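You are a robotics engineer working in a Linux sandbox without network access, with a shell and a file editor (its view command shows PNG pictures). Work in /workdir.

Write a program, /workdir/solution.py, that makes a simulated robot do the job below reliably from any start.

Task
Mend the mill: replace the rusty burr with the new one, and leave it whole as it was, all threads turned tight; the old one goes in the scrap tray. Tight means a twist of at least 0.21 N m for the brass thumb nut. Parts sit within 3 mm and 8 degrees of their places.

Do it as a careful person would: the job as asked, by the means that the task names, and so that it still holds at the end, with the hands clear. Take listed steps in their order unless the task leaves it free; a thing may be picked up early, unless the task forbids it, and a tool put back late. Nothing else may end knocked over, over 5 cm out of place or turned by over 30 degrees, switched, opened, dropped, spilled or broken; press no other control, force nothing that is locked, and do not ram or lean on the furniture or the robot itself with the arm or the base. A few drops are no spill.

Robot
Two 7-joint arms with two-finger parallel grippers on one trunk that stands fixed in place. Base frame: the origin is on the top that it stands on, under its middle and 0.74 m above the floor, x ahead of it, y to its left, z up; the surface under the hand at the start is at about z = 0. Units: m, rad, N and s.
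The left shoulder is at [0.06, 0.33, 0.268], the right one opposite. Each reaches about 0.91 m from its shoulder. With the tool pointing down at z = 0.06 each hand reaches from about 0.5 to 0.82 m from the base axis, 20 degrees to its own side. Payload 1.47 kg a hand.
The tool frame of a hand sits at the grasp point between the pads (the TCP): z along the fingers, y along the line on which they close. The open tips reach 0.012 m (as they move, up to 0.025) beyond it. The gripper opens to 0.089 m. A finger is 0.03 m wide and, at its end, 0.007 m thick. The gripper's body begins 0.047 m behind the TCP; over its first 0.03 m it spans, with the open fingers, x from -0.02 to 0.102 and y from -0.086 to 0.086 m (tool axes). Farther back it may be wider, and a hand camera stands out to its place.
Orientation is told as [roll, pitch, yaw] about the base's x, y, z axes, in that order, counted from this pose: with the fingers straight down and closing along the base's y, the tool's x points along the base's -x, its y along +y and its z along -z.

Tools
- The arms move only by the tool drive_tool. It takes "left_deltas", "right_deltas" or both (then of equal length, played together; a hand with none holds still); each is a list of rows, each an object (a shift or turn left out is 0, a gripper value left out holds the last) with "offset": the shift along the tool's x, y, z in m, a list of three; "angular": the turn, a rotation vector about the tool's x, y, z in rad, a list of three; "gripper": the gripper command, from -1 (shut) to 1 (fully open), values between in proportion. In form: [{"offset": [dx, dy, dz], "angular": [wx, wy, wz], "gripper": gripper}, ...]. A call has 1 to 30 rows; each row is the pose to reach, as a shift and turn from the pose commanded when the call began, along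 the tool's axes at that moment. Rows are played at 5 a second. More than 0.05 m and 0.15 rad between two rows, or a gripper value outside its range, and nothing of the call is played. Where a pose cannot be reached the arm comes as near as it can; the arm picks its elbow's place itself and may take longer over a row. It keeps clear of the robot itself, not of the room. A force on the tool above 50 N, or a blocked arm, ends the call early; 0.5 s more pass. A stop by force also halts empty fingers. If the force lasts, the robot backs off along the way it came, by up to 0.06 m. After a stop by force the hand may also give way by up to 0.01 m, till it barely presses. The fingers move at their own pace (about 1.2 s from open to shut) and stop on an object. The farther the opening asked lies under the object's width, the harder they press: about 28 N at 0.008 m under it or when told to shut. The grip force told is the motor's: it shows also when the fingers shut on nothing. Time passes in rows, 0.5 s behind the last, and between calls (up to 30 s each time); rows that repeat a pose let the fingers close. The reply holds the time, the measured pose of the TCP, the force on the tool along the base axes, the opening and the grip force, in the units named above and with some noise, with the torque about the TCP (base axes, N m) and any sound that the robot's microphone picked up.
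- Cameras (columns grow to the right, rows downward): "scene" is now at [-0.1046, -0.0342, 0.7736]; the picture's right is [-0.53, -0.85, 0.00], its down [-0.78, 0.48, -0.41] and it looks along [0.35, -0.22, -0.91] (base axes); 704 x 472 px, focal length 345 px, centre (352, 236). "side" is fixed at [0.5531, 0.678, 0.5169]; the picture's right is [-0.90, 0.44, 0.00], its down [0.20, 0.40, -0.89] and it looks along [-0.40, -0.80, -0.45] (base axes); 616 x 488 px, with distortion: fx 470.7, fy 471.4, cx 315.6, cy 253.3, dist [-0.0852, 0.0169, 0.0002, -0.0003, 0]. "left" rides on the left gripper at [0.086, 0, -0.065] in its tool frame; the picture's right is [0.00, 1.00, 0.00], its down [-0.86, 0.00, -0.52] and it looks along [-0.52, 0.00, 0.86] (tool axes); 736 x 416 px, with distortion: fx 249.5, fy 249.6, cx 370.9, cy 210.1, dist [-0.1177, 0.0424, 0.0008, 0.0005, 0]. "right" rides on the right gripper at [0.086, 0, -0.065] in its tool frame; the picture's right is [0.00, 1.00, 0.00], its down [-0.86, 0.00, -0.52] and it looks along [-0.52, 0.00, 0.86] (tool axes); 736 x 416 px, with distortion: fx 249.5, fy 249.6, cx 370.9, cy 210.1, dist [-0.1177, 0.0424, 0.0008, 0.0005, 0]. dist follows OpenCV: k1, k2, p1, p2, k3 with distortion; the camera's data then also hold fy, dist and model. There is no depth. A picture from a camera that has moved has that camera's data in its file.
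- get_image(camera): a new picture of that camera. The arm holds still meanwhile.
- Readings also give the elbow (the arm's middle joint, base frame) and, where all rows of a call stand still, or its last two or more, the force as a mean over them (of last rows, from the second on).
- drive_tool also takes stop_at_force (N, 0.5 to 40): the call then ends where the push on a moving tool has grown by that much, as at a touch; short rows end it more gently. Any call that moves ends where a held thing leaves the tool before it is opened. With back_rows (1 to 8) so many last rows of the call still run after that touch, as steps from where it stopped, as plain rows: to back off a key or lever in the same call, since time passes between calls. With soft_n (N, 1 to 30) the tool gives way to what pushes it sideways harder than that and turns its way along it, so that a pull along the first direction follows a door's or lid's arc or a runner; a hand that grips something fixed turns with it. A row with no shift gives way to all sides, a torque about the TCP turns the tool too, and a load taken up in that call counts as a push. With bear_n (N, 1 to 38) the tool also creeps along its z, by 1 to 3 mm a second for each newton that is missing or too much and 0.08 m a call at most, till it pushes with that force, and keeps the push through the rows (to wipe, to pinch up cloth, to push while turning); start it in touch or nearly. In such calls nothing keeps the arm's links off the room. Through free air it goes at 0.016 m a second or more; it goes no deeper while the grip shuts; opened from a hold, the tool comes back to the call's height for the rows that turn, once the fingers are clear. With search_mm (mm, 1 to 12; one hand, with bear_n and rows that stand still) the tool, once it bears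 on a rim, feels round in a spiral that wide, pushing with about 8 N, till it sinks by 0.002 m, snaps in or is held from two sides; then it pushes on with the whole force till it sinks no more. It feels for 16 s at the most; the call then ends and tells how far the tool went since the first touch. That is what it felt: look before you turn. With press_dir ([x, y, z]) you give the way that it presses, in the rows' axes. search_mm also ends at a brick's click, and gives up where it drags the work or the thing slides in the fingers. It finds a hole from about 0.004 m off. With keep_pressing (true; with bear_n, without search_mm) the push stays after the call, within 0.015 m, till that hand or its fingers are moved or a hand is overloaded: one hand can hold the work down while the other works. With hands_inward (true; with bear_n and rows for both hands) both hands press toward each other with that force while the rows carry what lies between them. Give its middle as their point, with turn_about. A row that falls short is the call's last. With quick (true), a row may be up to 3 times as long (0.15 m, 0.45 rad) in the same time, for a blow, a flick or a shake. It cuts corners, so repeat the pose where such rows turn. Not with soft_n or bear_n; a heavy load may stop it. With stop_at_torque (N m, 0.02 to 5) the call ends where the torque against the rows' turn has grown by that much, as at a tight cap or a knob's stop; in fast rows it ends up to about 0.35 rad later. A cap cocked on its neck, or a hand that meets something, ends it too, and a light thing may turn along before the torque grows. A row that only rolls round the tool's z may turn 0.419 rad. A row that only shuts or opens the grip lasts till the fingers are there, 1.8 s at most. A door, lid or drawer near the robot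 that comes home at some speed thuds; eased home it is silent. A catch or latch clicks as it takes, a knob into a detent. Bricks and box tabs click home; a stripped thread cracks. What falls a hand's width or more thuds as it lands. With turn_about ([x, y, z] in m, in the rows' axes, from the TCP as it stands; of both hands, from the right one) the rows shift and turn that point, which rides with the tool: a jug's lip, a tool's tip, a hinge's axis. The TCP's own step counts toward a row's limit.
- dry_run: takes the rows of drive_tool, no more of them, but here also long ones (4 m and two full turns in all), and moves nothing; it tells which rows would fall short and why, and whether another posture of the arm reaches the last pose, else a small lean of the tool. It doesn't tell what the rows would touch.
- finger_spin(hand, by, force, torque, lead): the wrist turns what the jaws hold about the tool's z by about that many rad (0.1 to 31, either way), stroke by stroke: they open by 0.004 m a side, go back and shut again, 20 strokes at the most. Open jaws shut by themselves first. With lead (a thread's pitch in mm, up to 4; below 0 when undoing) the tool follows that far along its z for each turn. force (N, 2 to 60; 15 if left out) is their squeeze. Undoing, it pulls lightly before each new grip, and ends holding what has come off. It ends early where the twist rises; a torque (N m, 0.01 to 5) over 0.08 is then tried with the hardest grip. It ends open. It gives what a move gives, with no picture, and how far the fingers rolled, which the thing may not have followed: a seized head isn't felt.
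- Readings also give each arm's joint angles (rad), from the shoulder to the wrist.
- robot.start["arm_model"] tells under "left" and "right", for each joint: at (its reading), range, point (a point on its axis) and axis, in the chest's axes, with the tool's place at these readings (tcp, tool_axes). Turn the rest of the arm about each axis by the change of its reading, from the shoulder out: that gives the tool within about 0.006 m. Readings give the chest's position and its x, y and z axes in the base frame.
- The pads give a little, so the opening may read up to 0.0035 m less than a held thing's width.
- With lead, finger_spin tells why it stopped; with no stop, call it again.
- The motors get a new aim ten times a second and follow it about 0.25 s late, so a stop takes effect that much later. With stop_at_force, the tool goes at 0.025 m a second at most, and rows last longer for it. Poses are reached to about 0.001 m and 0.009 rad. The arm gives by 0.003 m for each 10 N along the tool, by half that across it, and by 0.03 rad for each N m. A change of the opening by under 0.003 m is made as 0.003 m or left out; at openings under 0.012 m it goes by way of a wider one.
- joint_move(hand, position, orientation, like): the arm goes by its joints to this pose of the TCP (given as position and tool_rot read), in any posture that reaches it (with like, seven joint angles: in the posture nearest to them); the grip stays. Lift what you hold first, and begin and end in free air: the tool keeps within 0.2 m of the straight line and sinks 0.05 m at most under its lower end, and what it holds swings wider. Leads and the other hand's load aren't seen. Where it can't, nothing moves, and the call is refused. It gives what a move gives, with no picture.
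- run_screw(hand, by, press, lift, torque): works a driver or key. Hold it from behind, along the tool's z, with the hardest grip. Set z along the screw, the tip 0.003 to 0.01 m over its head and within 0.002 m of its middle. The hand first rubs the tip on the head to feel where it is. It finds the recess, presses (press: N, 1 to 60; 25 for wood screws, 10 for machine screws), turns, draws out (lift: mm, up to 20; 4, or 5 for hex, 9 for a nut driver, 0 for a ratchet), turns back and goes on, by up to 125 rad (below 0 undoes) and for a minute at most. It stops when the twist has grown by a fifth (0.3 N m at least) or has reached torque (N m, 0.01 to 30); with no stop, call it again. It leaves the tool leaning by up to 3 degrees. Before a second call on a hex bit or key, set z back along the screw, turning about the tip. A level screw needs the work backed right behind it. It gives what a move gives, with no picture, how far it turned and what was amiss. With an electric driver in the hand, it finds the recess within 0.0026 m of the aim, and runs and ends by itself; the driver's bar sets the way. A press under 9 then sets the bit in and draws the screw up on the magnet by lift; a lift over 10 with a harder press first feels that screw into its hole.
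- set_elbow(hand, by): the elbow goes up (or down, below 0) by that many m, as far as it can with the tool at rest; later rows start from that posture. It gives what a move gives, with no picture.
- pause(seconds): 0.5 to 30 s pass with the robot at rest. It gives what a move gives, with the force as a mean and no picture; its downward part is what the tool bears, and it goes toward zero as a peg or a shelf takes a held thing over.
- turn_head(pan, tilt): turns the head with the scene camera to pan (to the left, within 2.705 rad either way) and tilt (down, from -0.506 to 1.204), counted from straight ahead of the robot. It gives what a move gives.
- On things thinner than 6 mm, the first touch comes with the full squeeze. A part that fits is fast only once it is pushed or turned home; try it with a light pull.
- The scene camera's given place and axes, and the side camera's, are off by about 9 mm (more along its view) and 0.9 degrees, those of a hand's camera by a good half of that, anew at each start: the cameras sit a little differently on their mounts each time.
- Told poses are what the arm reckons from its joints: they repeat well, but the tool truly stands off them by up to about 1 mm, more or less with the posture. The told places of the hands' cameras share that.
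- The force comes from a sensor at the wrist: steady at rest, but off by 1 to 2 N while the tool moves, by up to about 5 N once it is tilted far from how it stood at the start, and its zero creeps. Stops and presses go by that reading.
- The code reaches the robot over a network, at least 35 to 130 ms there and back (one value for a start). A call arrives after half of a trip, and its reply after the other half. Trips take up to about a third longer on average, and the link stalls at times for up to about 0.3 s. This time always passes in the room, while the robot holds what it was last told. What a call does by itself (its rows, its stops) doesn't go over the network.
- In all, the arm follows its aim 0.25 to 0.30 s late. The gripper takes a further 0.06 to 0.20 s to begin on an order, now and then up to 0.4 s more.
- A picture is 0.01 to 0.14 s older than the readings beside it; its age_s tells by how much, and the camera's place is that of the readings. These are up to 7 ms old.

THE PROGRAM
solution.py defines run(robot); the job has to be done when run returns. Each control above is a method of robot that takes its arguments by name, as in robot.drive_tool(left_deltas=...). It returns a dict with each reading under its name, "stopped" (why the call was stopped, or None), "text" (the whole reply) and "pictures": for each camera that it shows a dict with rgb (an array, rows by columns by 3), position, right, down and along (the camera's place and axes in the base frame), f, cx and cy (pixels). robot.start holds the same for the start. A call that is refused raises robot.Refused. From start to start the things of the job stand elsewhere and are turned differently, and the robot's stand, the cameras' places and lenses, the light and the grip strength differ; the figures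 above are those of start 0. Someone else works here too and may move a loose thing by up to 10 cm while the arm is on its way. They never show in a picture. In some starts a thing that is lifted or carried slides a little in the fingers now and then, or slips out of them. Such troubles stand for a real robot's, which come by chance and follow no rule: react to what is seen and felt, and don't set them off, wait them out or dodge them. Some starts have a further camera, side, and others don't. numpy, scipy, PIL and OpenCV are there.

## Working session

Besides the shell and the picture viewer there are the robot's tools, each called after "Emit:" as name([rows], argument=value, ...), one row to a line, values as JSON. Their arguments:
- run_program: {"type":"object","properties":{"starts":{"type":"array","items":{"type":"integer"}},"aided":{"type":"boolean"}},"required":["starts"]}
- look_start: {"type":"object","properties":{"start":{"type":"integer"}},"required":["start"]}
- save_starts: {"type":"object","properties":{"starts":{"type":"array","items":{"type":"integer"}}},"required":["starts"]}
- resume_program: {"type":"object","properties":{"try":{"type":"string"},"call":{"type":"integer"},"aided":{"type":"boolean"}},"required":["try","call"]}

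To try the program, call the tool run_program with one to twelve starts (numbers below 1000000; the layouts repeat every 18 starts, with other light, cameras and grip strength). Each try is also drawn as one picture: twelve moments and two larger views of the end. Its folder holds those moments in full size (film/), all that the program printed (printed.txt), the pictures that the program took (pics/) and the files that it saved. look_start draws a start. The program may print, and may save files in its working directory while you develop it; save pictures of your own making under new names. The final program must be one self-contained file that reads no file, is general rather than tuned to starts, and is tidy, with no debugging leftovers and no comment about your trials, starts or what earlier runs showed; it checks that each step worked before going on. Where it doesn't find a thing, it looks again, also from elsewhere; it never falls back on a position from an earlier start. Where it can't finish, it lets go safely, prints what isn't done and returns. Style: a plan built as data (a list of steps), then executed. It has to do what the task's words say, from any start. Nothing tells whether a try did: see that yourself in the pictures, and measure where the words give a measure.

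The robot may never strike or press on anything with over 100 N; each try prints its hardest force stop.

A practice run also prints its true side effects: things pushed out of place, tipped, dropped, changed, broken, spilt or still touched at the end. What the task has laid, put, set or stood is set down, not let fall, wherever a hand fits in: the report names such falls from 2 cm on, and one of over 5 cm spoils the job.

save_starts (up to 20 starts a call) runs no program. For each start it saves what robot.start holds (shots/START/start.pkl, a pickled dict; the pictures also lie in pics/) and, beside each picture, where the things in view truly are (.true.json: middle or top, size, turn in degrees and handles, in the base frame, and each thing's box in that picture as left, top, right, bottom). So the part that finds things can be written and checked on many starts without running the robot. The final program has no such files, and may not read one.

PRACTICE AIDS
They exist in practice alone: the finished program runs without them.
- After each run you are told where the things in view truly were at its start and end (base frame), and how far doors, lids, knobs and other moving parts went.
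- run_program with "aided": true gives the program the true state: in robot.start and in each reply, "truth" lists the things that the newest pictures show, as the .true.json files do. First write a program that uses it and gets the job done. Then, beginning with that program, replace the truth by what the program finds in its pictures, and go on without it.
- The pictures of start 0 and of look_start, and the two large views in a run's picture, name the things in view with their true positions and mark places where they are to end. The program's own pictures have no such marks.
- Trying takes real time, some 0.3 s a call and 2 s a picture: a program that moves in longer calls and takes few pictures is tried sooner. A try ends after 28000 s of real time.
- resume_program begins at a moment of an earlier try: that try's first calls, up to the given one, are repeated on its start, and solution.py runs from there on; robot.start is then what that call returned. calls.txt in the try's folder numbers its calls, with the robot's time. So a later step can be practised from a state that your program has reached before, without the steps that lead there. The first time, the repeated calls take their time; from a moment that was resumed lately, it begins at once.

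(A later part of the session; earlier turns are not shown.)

```bash
cd /workdir; cat src/e_scene.py
```

```text
# ------------------------------------------------------------------ what is where, and where the hand fits

UPRIGHT = 0.15          # a thing tilted less than this stands
OVERTURNED = 2.3        # and one tilted more than this is upside down
CLEAR_OF_ALL = 0.29     # nothing on the table is taller
CLEAR_OF_PARTS = 0.065  # no loose part is taller
JAW_PLAY = 0.018        # how much wider than a part the jaws open


def approach(grasp):
    """The poses on the way to a grasp; backwards, they are the way from it."""
    return [grasp.raised(0.04).advanced(-0.08), grasp.raised(0.04), grasp]


def strain(tool):
    """How awkward a tool pose is for the arm."""
    twist, wrist = abs(to_polar(tool)[3]), gap(tool.advanced(-0.25).p, SHOULDER)
    return 0.05 * twist + 2 * max(0, twist - 2.6) + 25 * max(0, 0.21 - wrist, wrist - 0.68)


class Scene:
    """The poses of the things as last seen, the one that the hand holds, and those that are missing."""

    def __init__(self):
        self.where = {}
        self.lost = {}          # where each missing thing was last known to be
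        self.held = None        # the thing in the hand,
        self.in_hand = None     # and its pose in the tool frame
        self.missed = []        # tool poses at which a grasp failed
        self.table = Table()
        self.wall = 0.70        # the wall behind the table is no nearer

    def bodies(self, *but):
        bodies = [(thing.shape, pose) for thing, pose in self.where.items() if thing not in but]
        return bodies + ([(SPINDLE, self.where[MILL])] if MILL in self.where and MILL not in but else [])

    def record(self, thing, pose):
        """Notes where a thing is; a part is taken to rest on what it is close to, and to stand if it nearly does."""
        self.where[thing] = pose
        self.lost.pop(thing, None)
        self.wall = max(self.wall, self.corners(thing)[:, 0].max())
        if not thing.grips:
            return
        seated = abs(pose.p[2] - SEAT[thing]) < 0.003
        if self.corners(thing)[:, 2].min() < 0.012:
            self.where[thing] = pose = standing(*pose.p, pose.yaw) if pose.tilt < 2 * UPRIGHT else pose
            self.where[thing] = pose.raised(TRAY_FLOOR * self.in_tray(thing) - self.corners(thing)[:, 2].min())
        elif self.on_spindle(thing) and (seated or thing is not CRANK):
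            self.where[thing] = standing(*self.where[MILL].p[:2], SEAT[thing] if seated else pose.p[2], pose.yaw)

    def corners(self, thing):
        return self.where[thing].to_world(thing.shape.corners)

    def forget(self, thing):
        self.lost[thing] = self.where.pop(thing).p

    def move_mill(self, pose):
        """Takes a new pose of the mill, and of the parts that sit on it."""
        old = self.where[MILL]
        pose = pose.turned((wrap(pose.yaw - old.yaw, MILL.period) + old.yaw - pose.yaw) * UP)
        for thing in [thing for thing in self.where if thing is MILL or self.on_mill(thing)]:
            self.where[thing] = pose @ old.inverse() @ self.where[thing]

    def on_mill(self, thing):
        return self.where[thing].to_world(thing.shape.middle)[2] > MILL_TOP

    def on_spindle(self, thing):
        pose = self.where[thing]
        return gap(pose.p, self.where[MILL].p) < 0.006 and pose.tilt < 2 * UPRIGHT

    def is_seated(self, part):
        return self.on_spindle(part) and abs(self.where[part].p[2] - SEAT[part]) < 0.001

    def in_tray(self, thing):
        middle = self.where[thing].to_world(thing.shape.middle)
        return TRAY in self.where and bool((abs(self.where[TRAY].to_local(middle)) < (0.05, 0.04, 0.04)).all())

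    def on_table(self, thing):
        """Whether a thing rests on the bare table, out of the way."""
        corners = self.corners(thing)
        return corners[:, 2].min() < 0.003 and clearance(corners + 0.02 * UP, self.bodies(thing)) > 0.008

    def is_hidden(self, thing, eye):
        """Whether other things cover most of a thing as seen from eye."""
        corners = self.corners(thing)
        covers = [shape.hides(pose.to_local(corners), pose.to_local(eye)) for shape, pose in self.bodies(thing)]
        return np.any(covers, axis=0).mean() > 0.7

    def way_out(self, thing):
        """The shift that lifts a thing free: off the spindle, or out of the hopper and away from what is in it."""
        pose = self.where[thing]
        if not self.on_mill(thing):
            return 0.03 * UP
        aside = (pose.p - self.where[MILL].p) * (1, 1, 0)
        rise = max(0.02, SPINDLE_TOP + 0.01 - pose.p[2])
        return rise * UP + (0.02 * unit(aside) if np.linalg.norm(aside) > 0.015 else 0)

    def hand(self, tool, opening):
        """Points of the hand and of what it holds."""
        load = [self.in_hand.to_world(self.held.shape.corners)] if self.held else []
        return tool.to_world(np.vstack([finger_points(round(opening, 3)), WRIST] + load))

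    def room(self, points):
        """How far the points keep from the wall and from things that are not known, such as the leaflet."""
        beside = np.where(points[:, 2] < CLEAR_OF_ALL, self.table.room(points), 0.1)
        return min(beside.min(), self.wall - points[:, 0].max())

    def cleared(self, tool, opening, floor=CLEAR_OF_PARTS):
        """The tool pose, raised till the hand is above the floor and well clear of everything."""
        points = self.hand(tool, opening)
        rise = max(0, (np.where(self.table.room(points) < 0.005, CLEAR_OF_ALL, floor) - points[:, 2]).max())
        while clearance(points + rise * UP, self.bodies()) < 0.025:
            rise += 0.01
        return tool.raised(rise)

    def crowding(self, tool, opening, others):
        """What it costs that the hand comes close to other things at a pose and on the way to it."""
        way, fingers = approach(tool), finger_points(opening)
        points = np.vstack([pose.to_world(WRIST) for pose in way]
                           + [pose.to_world(fingers) for pose in (way[1].advanced(-0.03), way[1], tool.raised(0.025))])
        space, room = clearance(points, others), self.room(points)
        return 15 * max(0, 0.02 - space) + 300 * max(0, 0.003 - space) + 10 * max(0, 0.03 - room) + 40 * max(0, -room)

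    @staticmethod
    def closings(grip, pose):
        """The lines on which the fingers can close on a grip."""
        R = turn(pose.yaw * UP) if pose.tilt < UPRIGHT else pose.R
        if grip.across:
            lines = [side * R @ grip.across for side in (1, -1)]
        else:
            first = unit(np.cross(UP, R[:, 2])) if abs(R[2, 2]) < 0.999 else R[:, 0]
            lines = [turn(angle * R[:, 2]) @ first for angle in np.arange(24) * math.pi / 12]
        return [line for line in lines if abs(line[2]) < 0.4]

    def grasps(self, thing, goal=None):
        """Tool poses and grips by which to take a thing, best first: plumb if it stands, else leaning to right it."""
        pose, others, found, ranked = self.where[thing], self.bodies(thing), [], []
        near = [body for body in self.bodies() if gap(body[1].p, pose.p) < 0.2]
        for grip in thing.grips:
            for line, lean in itertools.product(self.closings(grip, pose), np.arange(-6, 7) * 0.15):
                z = turn(lean * line) @ unit(line * line[2] - UP)
                tool = Pose(pose.to_world(grip.middle), np.column_stack([np.cross(line, z), line, z]))
                tool = tool.advanced(grip.bite - tip_reach(grip.width))
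                if PALM.distance(tool.to_local(self.corners(thing))).min() > 0.004:
                    cost = grip.cost + strain(tool) + self.grasp_cost(thing, grip, tool, lean, goal)
                    found.append((cost, tool, grip))
        for cost, tool, grip in cheapest(found, 120):
            if ranked and cost > cheapest(ranked, 12)[-1][0] and len(ranked) >= 12:
                break
            more, tool = self.eased(tool, grip, near)
            more += sum(0.6 * ramp(apart(tool, miss)[1], 0.8, 0) for miss in self.missed if gap(tool.p, miss.p) < 0.03)
            ranked.append((cost + more + self.crowding(tool, grip.width + JAW_PLAY, others), tool, grip))
        return [entry[1:] for entry in cheapest(ranked)]

    def grasp_cost(self, thing, grip, tool, lean, goal):
        """What a grasp leaves to be done before the thing can be carried upright to its goal."""
        pose, second = self.where[thing], grip is not thing.grips[0]
        if pose.tilt < UPRIGHT:
            later = strain(goal @ pose.inverse() @ tool) if goal else 0
            return 0.7 * second + later + (0.8 + abs(lean) if lean else 0)
        axis = tool.R.T @ pose.R[:, 2]
        slant, cost = math.acos(np.clip(-axis[2], -1, 1)), abs(tool.R[2, 1]) + 0.3 * lean ** 2
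        if pose.tilt > OVERTURNED and thing is CRANK:
            return cost + 3 * second + math.pi - slant
        slant -= thing.lying * (pose.tilt > OVERTURNED)
        most = 0.55 if axis[0] < -0.01 else 1.1     # the tool cannot lean far with its camera underneath
        return cost + 0.7 * (second != (pose.tilt > 1)) + 0.3 * slant + 4 * max(0, slant - most)

    def eased(self, tool, grip, bodies):
        """Draws a grasp back, or to the pads' edge, as far as the fingers need; returns the cost and the pose."""
        fingers, options = np.vstack([finger_points(grip.width + more) for more in (0.002, JAW_PLAY)]), []
        jaws = slab(None, -0.03, tip_reach(grip.width), 0.016, (grip.width + JAW_PLAY) / 2 + 0.007)
        rim = self.where[TRAY].to_world(TRAY_RIM)
        for side, back in sorted(grid((0, -0.006, 0.006, -0.011, 0.011), np.arange(0, grip.bite, 0.002)).tolist(),
                                 key=lambda shift: abs(shift[0]) + shift[1]):
            pose = tool @ Pose((side, 0, -back))
            points = pose.to_world(fingers)
            pinch = -jaws.distance(pose.to_local(rim)).min()
            lack = max(0, 0.0004 - clearance(points, bodies), 0.0015 - points[:, 2].min(), 3 * pinch)
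            options.append((50 * (abs(side) + back) + 300 * lack, pose))
            if not lack:
                break
        return cheapest(options)[0]

    def free_spots(self, near):
        """A few places on the table with much room round them, within easy reach; right below, if that will do."""
        places = table_places(0.012, 0.02)
        places = places[abs(np.linalg.norm(places - SHOULDER, axis=1) - 0.41) < 0.12]
        inland, distance = self.table.room(places), np.linalg.norm(places - near, axis=1)
        room = np.min([inland] + [shape.distance(pose.to_local(places)) for shape, pose in self.bodies()], axis=0)
        score = np.minimum(room, 0.13) + 0.3 * np.minimum(inland, 0.25) - 0.1 * distance
        score += (room > 0.07) * (np.linalg.norm((places - near)[:, :2], axis=1) < 0.015)
        spots = []
        for _ in range(4):
            spots.append(places[score.argmax()] * (1, 1, 0))
            score[np.linalg.norm(places - spots[-1], axis=1) < 0.08] = -1
        return spots

    def placings(self, spots, opening):
        """Tool poses that set the held thing down on one of the spots, best first: upright if it can be."""
        thing, others, found = self.held, self.bodies(), []
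        righting = between(self.in_hand.R[:, 2], -UP)
        slant, wide = np.linalg.norm(righting), round(opening + JAW_PLAY, 3)
        rests = [(0, 0), (0.18, 0.3), (0.36, 0.6), (max(0, slant - 1.15), 3), (slant, 3.5)]
        if thing is not CRANK or abs(self.in_hand.R[1, 0]) > 0.8:
            rests += [(thing.lying + more, 2 + 2 * abs(more)) for more in (0, -0.15, 0.15)]
        for (rest, cost), (rank, spot), twist in itertools.product(rests, enumerate(spots), np.arange(-7, 8) * 0.37):
            if not -UPRIGHT * max(1, rest) < slant - rest < 1.2:
                continue
            tool = plumb(*spot, twist) @ Pose(R=turn(unit(righting) * (slant - rest)))
            part = tool @ self.in_hand
            tool = tool.shifted((spot - part.to_world(thing.shape.middle)) * (1, 1, 0))
            tool = tool.raised(spot[2] - part.to_world(thing.shape.corners)[:, 2].min())
            fall = max(0, spot[2] - self.hand(tool, opening)[:, 2].min())
            outward = level(bearing(spot - SHOULDER))
            cost += 0.1 * rank + 40 * fall + 5 * (fall > 0.014) + 0.3 * (slant - rest) ** 2 + strain(tool)
            cost += 0.4 * max(0, tool.R[:, 2] @ outward) - 0.3 * part.R[:, 2] @ outward
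            found.append((cost + 0.1 * abs(abs(twist) - 1.5) * (thing is CRANK), tool.raised(fall)))
        ranked = [(cost + self.crowding(tool, wide, others), tool) for cost, tool in cheapest(found, 150)]
        return [tool for _, tool in cheapest(ranked)]
```

```bash
cd /workdir; cat src/f_job.py
```

```text
# ------------------------------------------------------------------ the job

SURVEY = [(0.40, -0.25, -0.2), (0.36, -0.5, 0.0), (0.36, 0.05, -0.6)]      # x, y and twist of the survey's views
WIDER_SURVEY = [(0.3, 0.12, -2.2), (0.5, -0.25, -2.2), (0.5, -0.4, 2.2), (0.3, -0.65, 2.2), (0.25, -0.6, 0.0)]
SURVEY_HEIGHT = 0.38
SEEN, SURE = 0.3, 0.42  # how well a fit has to be borne out: where the thing is expected, and anywhere
FAINT = 0.15            # and in the dark of the hopper
STROKE = 5.4            # how far the wrist turns the nut at a time
ADVANCE = PITCH * STROKE / (2 * math.pi)
TIGHT = 0.31            # N m
HANDOVER = Pose((0.30, -0.17, 0.35), np.array([[0.0, 1, 0], [1, 0, 0], [0, 0, -1]]))        # the crank, upside down
ON_KNOB = Pose((KNOB + 0.016, 0, 0.021), np.array([[0.0, 0, -1], [-1, 0, 0], [0, 1, 0]]))   # the left tool on it
KNOB_HEIGHT = 0.039


class Job:
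    def __init__(self, robot):
        self.robot, self.camera, self.scene = robot, Camera(), Scene()
        self.arm, self.left = Arm(robot, "right"), Arm(robot, "left")

    # ---- moving

    def route(self, goal):
        """Poses round the shoulder to the goal that are clear of everything; a part is carried as low as may be."""
        scene, arm = self.scene, self.arm
        arc = [pose.at_height(min(arm.aim.p[2], goal.p[2])) if scene.held else pose for pose in arm.arc(goal)]
        floors = [min(CLEAR_OF_PARTS, 0.025 + 0.4 * gap(pose.p, arm.aim.p)) for pose in arc]
        heights = [scene.cleared(pose, arm.opening, floor).p[2] for pose, floor in zip(arc, floors)]
        return through([arm.aim, *map(Pose.at_height, arc, ndimage.maximum_filter1d(heights, 3)), goal])

    def go(self, goal):
        self.arm.glide(self.route(goal))

    def first_in_reach(self, tools):
        """The index of the first of these tool poses that the arm can get to."""
        for k, tool in enumerate(tools[:40]):
            way = approach(tool)
            if self.arm.reaches(self.route(way[0])[::3] + way):
                return k
        self.straighten()
        raise Setback("the arm cannot get there")

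    def straighten(self):
        radius, azimuth, *_ = to_polar(self.arm.tool)
        goal = from_polar(np.clip(radius, 0.32, 0.42), azimuth, SURVEY_HEIGHT, 0.0)
        self.go(goal)
        self.arm.straighten(goal)

    # ---- seeing

    def view(self):
        picture = self.robot.get_image(camera="right")["pictures"]["right"]
        return View(self.camera, picture, self.arm.tool, self.arm.opening)

    def views_from(self, tools):
        views = []
        for tool in tools:
            way = self.route(tool)
            if self.arm.reaches(way):
                self.arm.glide(way)
                views.append(self.view())
        return views

    def sweep(self, places):
        """Views from high up; they also show more of the table."""
        self.straighten()
        views = self.views_from([plumb(x, y, SURVEY_HEIGHT, twist) for x, y, twist in places])
        self.scene.table.learn(views, self.scene.bodies())
        return views

    def look_round(self, point, above=0.11):
        """Views of a point from three sides, from as near as is safe."""
        azimuth = bearing(point - SHOULDER)
        farthest = min(0.6, (self.scene.wall - 0.11 - SHOULDER[0]) / max(math.cos(azimuth), 0.1))
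        radius = np.clip(gap(point, SHOULDER), 0.25, farthest)
        tools = [self.scene.cleared(from_polar(radius, azimuth, point[2] + above, twist), self.arm.opening)
                 for twist in ((-0.8, 0, 0.8) if radius < 0.27 else (-1.6, 0, 1.6))]
        return self.views_from(tools if self.arm.twist < 0 else tools[::-1])

    def candidates(self, thing, views, near):
        """Places where the views suggest that the thing may be: on the table, or on the mill."""
        scene, (_, middle, radius) = self.scene, thing.mark
        places = table_places(0.016 if thing.grips else middle[2], 0.005)
        places = places[scene.table.room(places) > -0.03 - radius]
        if thing.grips:
            steps = np.arange(-18, 19) * 0.005
            places = np.vstack([places, grid(steps, steps, np.arange(0.095, 0.19, 0.01)) + scene.where[MILL].p])
        for shape, pose in scene.bodies(thing):
            places = places[shape.distance(pose.to_local(places)) > 0.004]
        doubt = 4 * np.maximum(0, -radius - scene.table.room(places))
        if near is not None:
            doubt += 0.3 * np.linalg.norm((places - near)[:, :2], axis=1)
        places = sightings(views, thing, places, scene.bodies(thing), 3, doubt)
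        if thing is NEW_BURR and near is not None and gap(near, scene.where[MILL].p) < 0.07:
            places.extend(scene.where[MILL].to_world(ring(0.015, 0.125, 3)))    # steel mirrors the dark hopper
        return places

    def identify(self, thing, views, near):
        """Yields the pose and credit of each candidate; one that does not plainly stand is seen from close by."""
        others, guesses = self.scene.bodies(thing), []
        for place in self.candidates(thing, views, near):
            nearest = sorted(views, key=lambda view: np.linalg.norm(view.eye.p - place))[:4]
            pose, credit = recognise(nearest, thing, place, others)
            if pose.tilt < UPRIGHT:
                yield pose, credit if credit > SURE else min(credit, SEEN)
            guesses.append((-credit, pose.to_world(thing.mark[1]) if credit > SEEN else place, pose))
            if credit > SURE:
                break
        for _, place, guess in cheapest(guesses, 2):
            if close := self.look_round(place):
                yield recognise(close, thing, place, others, [guess])

    def search(self, thing, near=None, views=()):
        """Looks for a thing in the given views, round where it was last, round the mill, then all over the table."""
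        rounds = [lambda: views, lambda: self.look_round(near, 0.22) if near is not None else (),
                  lambda: self.look_round(self.scene.where[MILL].p, 0.3), lambda: self.sweep(SURVEY),
                  lambda: self.sweep(WIDER_SURVEY)]
        faint = []
        for seen in filter(None, (look() for look in rounds)):
            for pose, credit in self.identify(thing, seen, near):
                if credit > SEEN:
                    return pose
                if credit > FAINT and pose.p[2] > MILL_TOP:
                    faint.append((-credit, pose))
        if not faint:
            raise Setback(f"the {thing.name} is not to be seen")
        return cheapest(faint)[0][1]

    def find(self, thing):
        if thing not in self.scene.where:
            self.scene.record(thing, self.search(thing, self.scene.lost.get(thing)))
            self.scene.table.learn((), self.scene.bodies())
        return self.scene.where[thing]

    def measure(self, view, thing, play, axes=np.eye(3)):
        scene = self.scene
        others = scene.bodies(thing) + (scene.held.body(view.tool @ scene.in_hand) if scene.held else [])
        return track([view], thing, scene.where[thing], play, others, axes)

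    def confirm_mill(self, view, slack=0.0):
        """Measures the mill anew, taking a shift under slack for noise; if it is not there, looks for it."""
        old = self.scene.where[MILL]
        pose, credit = self.measure(view, MILL, ON_TABLE)
        if credit < SEEN:
            self.scene.move_mill(self.search(MILL, old.p))
            raise Setback("the mill is not where it was")
        if max(apart(pose, old) * np.array([1, 0.06])) > slack:
            self.scene.move_mill(pose)
        return self.scene.where[MILL]

    def confirm(self, thing, least=SEEN):
        """Measures a thing anew where it should be; if it is not there, forgets it."""
        scene, view = self.scene, self.view()
        if scene.on_spindle(thing):
            self.confirm_mill(view, 0.0015)
            pose, credit = self.measure(view, thing, SAGGING if thing is CRANK else ON_SPINDLE, scene.where[thing].R)
        else:
            pose, credit = self.measure(view, thing, ON_TABLE)
        if credit < least * (FAINT / SEEN if scene.on_mill(thing) else 1):
            scene.forget(thing)
            raise Setback(f"the {thing.name} is not where it was")
        scene.record(thing, pose)
        return scene.where[thing]

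    def check_hold(self, view):
        """Measures how the part sits in the fingers; a tilt too small to be sure of is left out."""
        scene = self.scene
        before = view.tool @ scene.in_hand
        pose, credit = track([view], scene.held, before, IN_HAND, (), view.tool.R)
        if np.linalg.norm(between(before.R[:, 2], pose.R[:, 2])) < 0.045:
            pose, credit = track([view], scene.held, before, IN_HAND * (1, 1, 1, 0, 0, 1), (), view.tool.R)
        if credit > SEEN:
            scene.in_hand = view.tool.inverse() @ pose

    # ---- handling

    def grasp(self, thing, goal=None, by_sight=True):
        """Closes the fingers on a thing, following it by sight on the way down."""
        scene, arm = self.scene, self.arm
        planned = self.find(thing)
        grasps = scene.grasps(thing, goal)
        tool, grip = grasps[self.first_in_reach([tool for tool, _ in grasps])]
        arm.set_jaws(grip.width + JAW_PLAY)
        self.go(approach(tool)[0])
        for stage in (1, 2):
            blind = not by_sight or scene.is_hidden(thing, arm.tool.to_world(self.camera.mount.p))
            pose = planned if blind else self.confirm(thing, SEEN / stage)
            tool = tool.shifted(pose.to_world(grip.middle) - planned.to_world(grip.middle))
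            if grip.across or math.sin(pose.tilt) > UPRIGHT:
                tool = tool.turned(rotvec(pose.R @ planned.R.T) * UP, pose.to_world(grip.middle))
            planned = pose
            blocked = arm.touch(approach(tool)[stage], 6, 0.005) and apart(arm.tool, tool)[0] > 0.005
            if blocked:
                break
        else:
            arm.set_jaws(0)
        if blocked or not -0.004 < arm.opening - grip.width < 0.003:
            scene.missed.append(tool)
            scene.forget(thing)
            raise Setback(f"the fingers did not get hold of the {thing.name}")

    def take(self, thing):
        """Notes that the thing between the fingers now goes with the hand."""
        scene, arm = self.scene, self.arm
        scene.held, scene.in_hand, arm.hold = thing, arm.tool.inverse() @ scene.where.pop(thing), arm.opening

    def pick(self, thing, goal=None):
        scene, arm = self.scene, self.arm
        self.find(thing)
        if thing is NUT and scene.on_mill(NUT) and not scene.on_spindle(NUT):
            self.lay_aside(CRANK)
        self.grasp(thing, goal)
        if thing is NUT and scene.on_spindle(NUT):
            self.undo_thread()
        lift = scene.way_out(thing)
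        self.take(thing)
        if arm.touch(arm.aim.shifted(lift), 12, 0.005):
            raise Setback(f"the {thing.name} is caught")
        if thing is CRANK and scene.in_hand.tilt < math.pi - OVERTURNED:
            self.turn_over()

    def release(self):
        """Opens the fingers and draws the hand back."""
        scene, arm = self.scene, self.arm
        scene.record(scene.held, arm.tool @ scene.in_hand)
        scene.held = None
        arm.set_jaws(arm.opening + JAW_PLAY)
        arm.follow(through(approach(arm.aim)[::-1], step=0.02))

    def set_down(self, spots):
        """Sets the held thing down, upright if it can be, and sees where it has come to rest."""
        scene, arm, thing = self.scene, self.arm, self.scene.held
        self.check_hold(self.view())
        tools = scene.placings(spots, arm.opening)
        tool = tools[self.first_in_reach(tools)]
        self.go(tool.raised(0.025))
        if not arm.touch(tool.raised(-0.015), 3):
            raise Setback(f"the {thing.name} did not touch down")
        self.release()
        pose = scene.where[thing]
        if pose.tilt < 0.6:
            scene.record(thing, pose.turned(between(pose.R[:, 2], UP)).at_height(0))
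        try:
            self.confirm(thing)
        except Setback:
            self.find(thing)
        if tool.R[2, 2] > -0.95:
            self.straighten()

    def turn_over(self):
        """Has the left hand roll the crank, which hangs upside down, and takes it back upright."""
        scene, left, hold = self.scene, self.left, HANDOVER @ ON_KNOB
        self.check_hold(self.view())
        self.go(HANDOVER @ scene.in_hand.inverse())
        try:
            left.set_jaws(KNOB_HEIGHT + JAW_PLAY)
            left.swing(hold.advanced(-0.08), SURVEY_HEIGHT)
            left.touch(hold, 6, 0.005)
            left.set_jaws(0)
            if abs(left.opening - KNOB_HEIGHT) > 0.004:
                raise Setback("the left hand did not get hold of the crank")
            self.release()
            scene.forget(CRANK)
            left.hold = left.opening
            left.roll(math.pi, 0.2)
            scene.record(CRANK, left.tool @ ON_KNOB.inverse())
            self.grasp(CRANK, by_sight=False)
            self.take(CRANK)
        finally:
            left.set_jaws(KNOB_HEIGHT + JAW_PLAY)
            left.line(left.aim.advanced(-0.08))
            self.park_left_arm()

    def take_upright(self, thing, goal=None):
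        """Gets a thing into the hand so that it hangs upright from a plumb tool, by its first grip."""
        scene = self.scene
        for _ in range(5):
            self.pick(thing, goal)
            pivot = scene.in_hand.to_world(thing.pivot)
            if math.pi - scene.in_hand.tilt < UPRIGHT and math.hypot(*pivot[:2]) < 0.01 and pivot[2] < 0.027:
                return
            self.set_down(scene.free_spots(self.arm.tool.p))
        raise Setback(f"the {thing.name} will not stand upright")

    def hover(self, goals):
        """Carries the part to just above the spindle, lined up with the handiest of its poses on the mill."""
        scene, above = self.scene, SPINDLE_TOP + 0.012
        goal = min(goals, key=lambda goal: strain(scene.where[MILL] @ goal @ scene.in_hand.inverse()))
        self.go(scene.where[MILL] @ goal.at_height(above) @ scene.in_hand.inverse())
        view = self.view()
        self.check_hold(view)
        if math.pi - scene.in_hand.tilt > 2 * UPRIGHT:
            raise Setback(f"the {scene.held.name} has tilted in the fingers")
        tool = self.confirm_mill(view) @ goal @ scene.in_hand.inverse()
        self.arm.settle(tool.raised(above - goal.p[2]))
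        return tool

    def lower(self, tool, tolerance):
        """Lowers the part till it bears, feeling for the hole if it stays too high."""
        arm = self.arm
        for feel in (True, True, False):
            arm.touch(Pose(np.append(arm.aim.p[:2], tool.p[2] - 0.005), arm.aim.R), 4)
            if arm.tool.p[2] < tool.p[2] + tolerance:
                return
            if feel:
                arm.drive([{}] * 3, bear_n=5, search_mm=3)
        raise Setback(f"the {self.scene.held.name} does not go down")

    def check_seat(self, part):
        self.confirm(part)
        if not self.scene.is_seated(part):
            raise Setback(f"the {part.name} is not in its place")

    # ---- the thread

    def regrip(self, twist, rise=0.0):
        """Takes the nut anew, with the wrist wound to this twist, and notes that it will move by rise."""
        scene, arm, grip = self.scene, self.arm, NUT.grips[0]
        x, y, z = scene.where[NUT].to_world(grip.middle)
        arm.set_jaws(grip.width + 0.01)
        arm.roll(twist - arm.twist)
        arm.line(plumb(x, y, z + tip_reach(grip.width) - grip.bite, arm.twist))
        arm.set_jaws(0)
        if abs(arm.opening - grip.width) > 0.003:
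            scene.forget(NUT)
            raise Setback("the thumb nut is not between the fingers")
        scene.where[NUT] = scene.where[NUT].at_height(np.clip(scene.where[NUT].p[2] + rise, SEAT[NUT], SPINDLE_TOP))

    def is_caught(self):
        """Whether the thread holds the nut against a light, steady pull."""
        height = self.arm.tool.p[2]
        self.arm.drive([{}] * 5, bear_n=5, press_dir=[0, 0, -1])
        return self.arm.tool.p[2] < height + 0.002

    def undo_thread(self):
        """Eases the nut and runs it off; a stroke ends where the nut jams, so that the mill is not turned along."""
        scene, arm = self.scene, self.arm
        for stroke in range(14):
            start = arm.tool
            if not self.is_caught():
                scene.where[NUT] = scene.where[NUT].shifted(arm.tool.p - start.p)
                return
            self.regrip(-STROKE / 2, ADVANCE)
            eased = 0 if stroke else 0.2
            if eased:
                arm.roll(eased, 0.02)
            near = scene.where[NUT].p[2] > SEAT[NUT] + 7.5 * ADVANCE
            arm.roll(STROKE - eased, 0.2 if near else 0.4, ADVANCE, stop_at_torque=0.12)
        raise Setback("the thumb nut does not come off")

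    def offer_nut(self):
        """Presses the nut lightly on the spindle and turns it by a stroke; tells whether the thread has taken it."""
        scene, arm = self.scene, self.arm
        wound = scene.where[MILL].inverse() @ plumb(*scene.where[MILL].p, STROKE / 2) @ scene.in_hand
        tool = self.hover([standing(0, 0, SPINDLE_TOP, wound.yaw)])
        self.lower(tool, 0.002)
        arm.drive([{}] * 5, bear_n=3)
        for angles in np.linspace(0, -STROKE, 41)[1:].reshape(2, -1):
            arm.follow([tool.at_height(arm.aim.p[2]).turned(by * UP, scene.where[MILL].p) for by in angles], bear_n=3)
        return self.is_caught()

    # ---- the steps of the plan

    def park_left_arm(self):
        self.left.swing(from_polar(0.3, 0.62, 0.44, -2.2, shoulder=self.left.shoulder), 0.44)

    def survey(self):
        """Finds the mill, sets the camera's mount right on it, and finds the tray and the new burr."""
        self.scene = scene = Scene()
        arm = self.arm
        arm.line(arm.aim.at_height(max(arm.aim.p[2], SURVEY_HEIGHT)))
        views = self.sweep(SURVEY + (WIDER_SURVEY if self.camera.mount else []))
        mill = spot_mill(views)
        if mill is None:
            raise Setback("the mill is not to be seen")
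        arm.set_jaws(0.05)
        for height, twist in ((0.31, 2.0), (0.24, 0.0), (0.205, -2.0)):
            arm.swing(plumb(*mill.p[:2], height, twist), height)
            views.append(self.view())
            mill = centre_on_nut(views, mill)
            if views[-1].patch("brass", mill.to_world((SEAT[NUT] + 0.011) * UP), 0.016) is None:
                raise Setback("the thumb nut is not to be seen")
        mill, quality = fit(views, whole_mill(mill), mill, ON_TABLE, (), (10, 8, 6, 4, 3, 3, 2, 1.5), calibrate=True)
        if quality < 0.45:
            raise Setback("the mill is not seen clearly")
        scene.where = {MILL: mill} | {part: mill.raised(SEAT[part]) for part in (OLD_BURR, CRANK, NUT)}
        scene.table = Table(views, scene.bodies())
        for thing in (TRAY, NEW_BURR):
            scene.record(thing, self.search(thing, views=views))
        scene.table = Table(views, scene.bodies())

    def lay_aside(self, thing):
        scene = self.scene
        if not scene.on_table(thing):
            self.pick(thing)
            self.set_down(scene.free_spots(self.arm.tool.p))
        if not scene.on_table(thing):
            raise Setback(f"the {thing.name} is not on the table")

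    def scrap(self, thing):
        scene = self.scene
        if not scene.in_tray(thing):
            self.take_upright(thing)
            self.go(plumb(*scene.where[TRAY].p[:2], 0.12, 0.0))
            try:
                self.confirm(TRAY)
            except Setback:
                self.find(TRAY)
            self.set_down([scene.where[TRAY].p + TRAY_FLOOR * UP])
        if not scene.in_tray(thing):
            raise Setback(f"the {thing.name} is not in the tray")

    def seat_burr(self, burr):
        self.take_upright(burr)
        self.lower(self.hover([standing(0, 0, SEAT[burr], k * burr.period) for k in range(6)]), 0.004)
        self.release()
        self.arm.line(self.arm.aim.at_height(0.2))
        self.check_seat(burr)

    def seat_crank(self):
        """Puts the crank on the burr's hexagon and turns both to where the crank stood, taking up the play."""
        scene, arm = self.scene, self.arm
        self.take_upright(CRANK, scene.where[MILL].raised(SEAT[CRANK]))
        offset = wrap(scene.where[NEW_BURR].yaw - scene.where[MILL].yaw, NEW_BURR.period)
        self.lower(self.hover([standing(0, 0, SEAT[CRANK], offset)]), 0.004)
        mill = scene.where[MILL]
        stops = [arm.aim] + [arm.aim.turned((by - offset) * UP, mill.p) for by in (-0.14, 0.09, 0)]
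        arm.follow(through(stops, angle_step=0.03), stop_at_torque=0.3)
        scene.record(NEW_BURR, mill.raised(SEAT[NEW_BURR]))
        self.release()
        self.check_seat(CRANK)

    def start_nut(self):
        """Sets the nut on the spindle and turns it till the thread holds it."""
        scene = self.scene
        if scene.on_mill(NUT) and not scene.on_spindle(NUT):
            self.lay_aside(NUT)
        if not scene.is_seated(CRANK):
            self.seat_crank()
        self.take_upright(NUT)
        for _ in range(3):
            if self.offer_nut():
                self.release()
                return
        raise Setback("the thread does not take the thumb nut")

    def tighten(self):
        """Runs the nut down, and twists it till it has twice borne the torque."""
        scene, arm, borne = self.scene, self.arm, 0
        self.grasp(NUT)
        for _ in range(12):
            self.regrip(STROKE / 2, -ADVANCE)
            near = scene.where[NUT].p[2] < SEAT[NUT] + 2 * ADVANCE
            if arm.roll(-STROKE, 0.12 if near else 0.4, -ADVANCE, stop_at_torque=0.1):
                break
        for _ in range(8):
            self.regrip(1.0)
            borne += arm.roll(-0.5, 0.02, stop_at_torque=TIGHT) and "torque" in arm.stop
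            if borne == 2:
                arm.set_jaws(0.05)
                arm.line(arm.aim.at_height(0.24))
                return
        raise Setback("the thumb nut does not get tight")

    def inspect(self):
        scene = self.scene
        self.go(plumb(*scene.where[MILL].p[:2], 0.24, 0.0))
        for part in (CRANK, NUT):
            self.check_seat(part)
        if abs(wrap(scene.where[CRANK].yaw - scene.where[MILL].yaw)) > math.radians(8):
            raise Setback("the crank does not stand as it stood")

    def withdraw(self):
        self.go(plumb(*self.arm.tool.p[:2], SURVEY_HEIGHT, 0.0))

    # ---- when things go wrong

    def empty_hand(self):
        """Gets the hand clear and empty; a part that has slid in the fingers is lowered right where it is."""
        scene, arm = self.scene, self.arm
        if scene.held and not arm.hold:
            arm.set_jaws(0)
            if arm.opening > 0.005:
                arm.touch(arm.aim.at_height(0.02), 3)
            scene.lost[scene.held], scene.held = arm.tool.p * (1, 1, 0), None
        if not scene.held:
            arm.set_jaws(max(arm.opening + JAW_PLAY, 0.05))
        rise = min(0.05, scene.cleared(arm.aim, arm.opening, 0.025).p[2] - arm.aim.p[2])
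        blocked = rise > 0.001 and arm.touch(arm.aim.raised(rise), 15, 0.005)
        if scene.held and blocked:
            self.release()
        elif scene.held:
            self.set_down(scene.free_spots(arm.tool.p))

    def attempt(self, action, *things):
        """Carries out a step; after a setback it empties the hand, finds what is lost and takes the step up again."""
        for number in range(10):
            try:
                if number:
                    self.empty_hand()
                    for thing in list(self.scene.lost):
                        self.find(thing)
                action(self, *things)
                return True
            except (Setback, self.robot.Refused) as setback:
                print(f"setback: {setback}")
        return False

    def let_go(self):
        self.scene.lost.clear()
        self.attempt(Job.empty_hand)
        self.attempt(Job.withdraw)


PLAN = [
    ("move the left arm out of the way", Job.park_left_arm),
    ("find the mill, the scrap tray and the new burr", Job.survey),
    ("unscrew the thumb nut and lay it aside", Job.lay_aside, NUT),
    ("lift the crank off and lay it aside", Job.lay_aside, CRANK),
    ("put the rusty burr in the scrap tray", Job.scrap, OLD_BURR),
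    ("put the new burr on the spindle", Job.seat_burr, NEW_BURR),
    ("put the crank back on", Job.seat_crank),
    ("start the thumb nut on its thread", Job.start_nut),
    ("screw the thumb nut tight", Job.tighten),
    ("check that the mill is whole", Job.inspect),
    ("take the hand away", Job.withdraw),
]


def run(robot):
    job = Job(robot)
    for number, (_, action, *things) in enumerate(PLAN):
        if not job.attempt(action, *things):
            job.let_go()
            print("Not done: " + "; ".join(step[0] for step in PLAN[number:]))
            return
    print("The mill is mended.")
```

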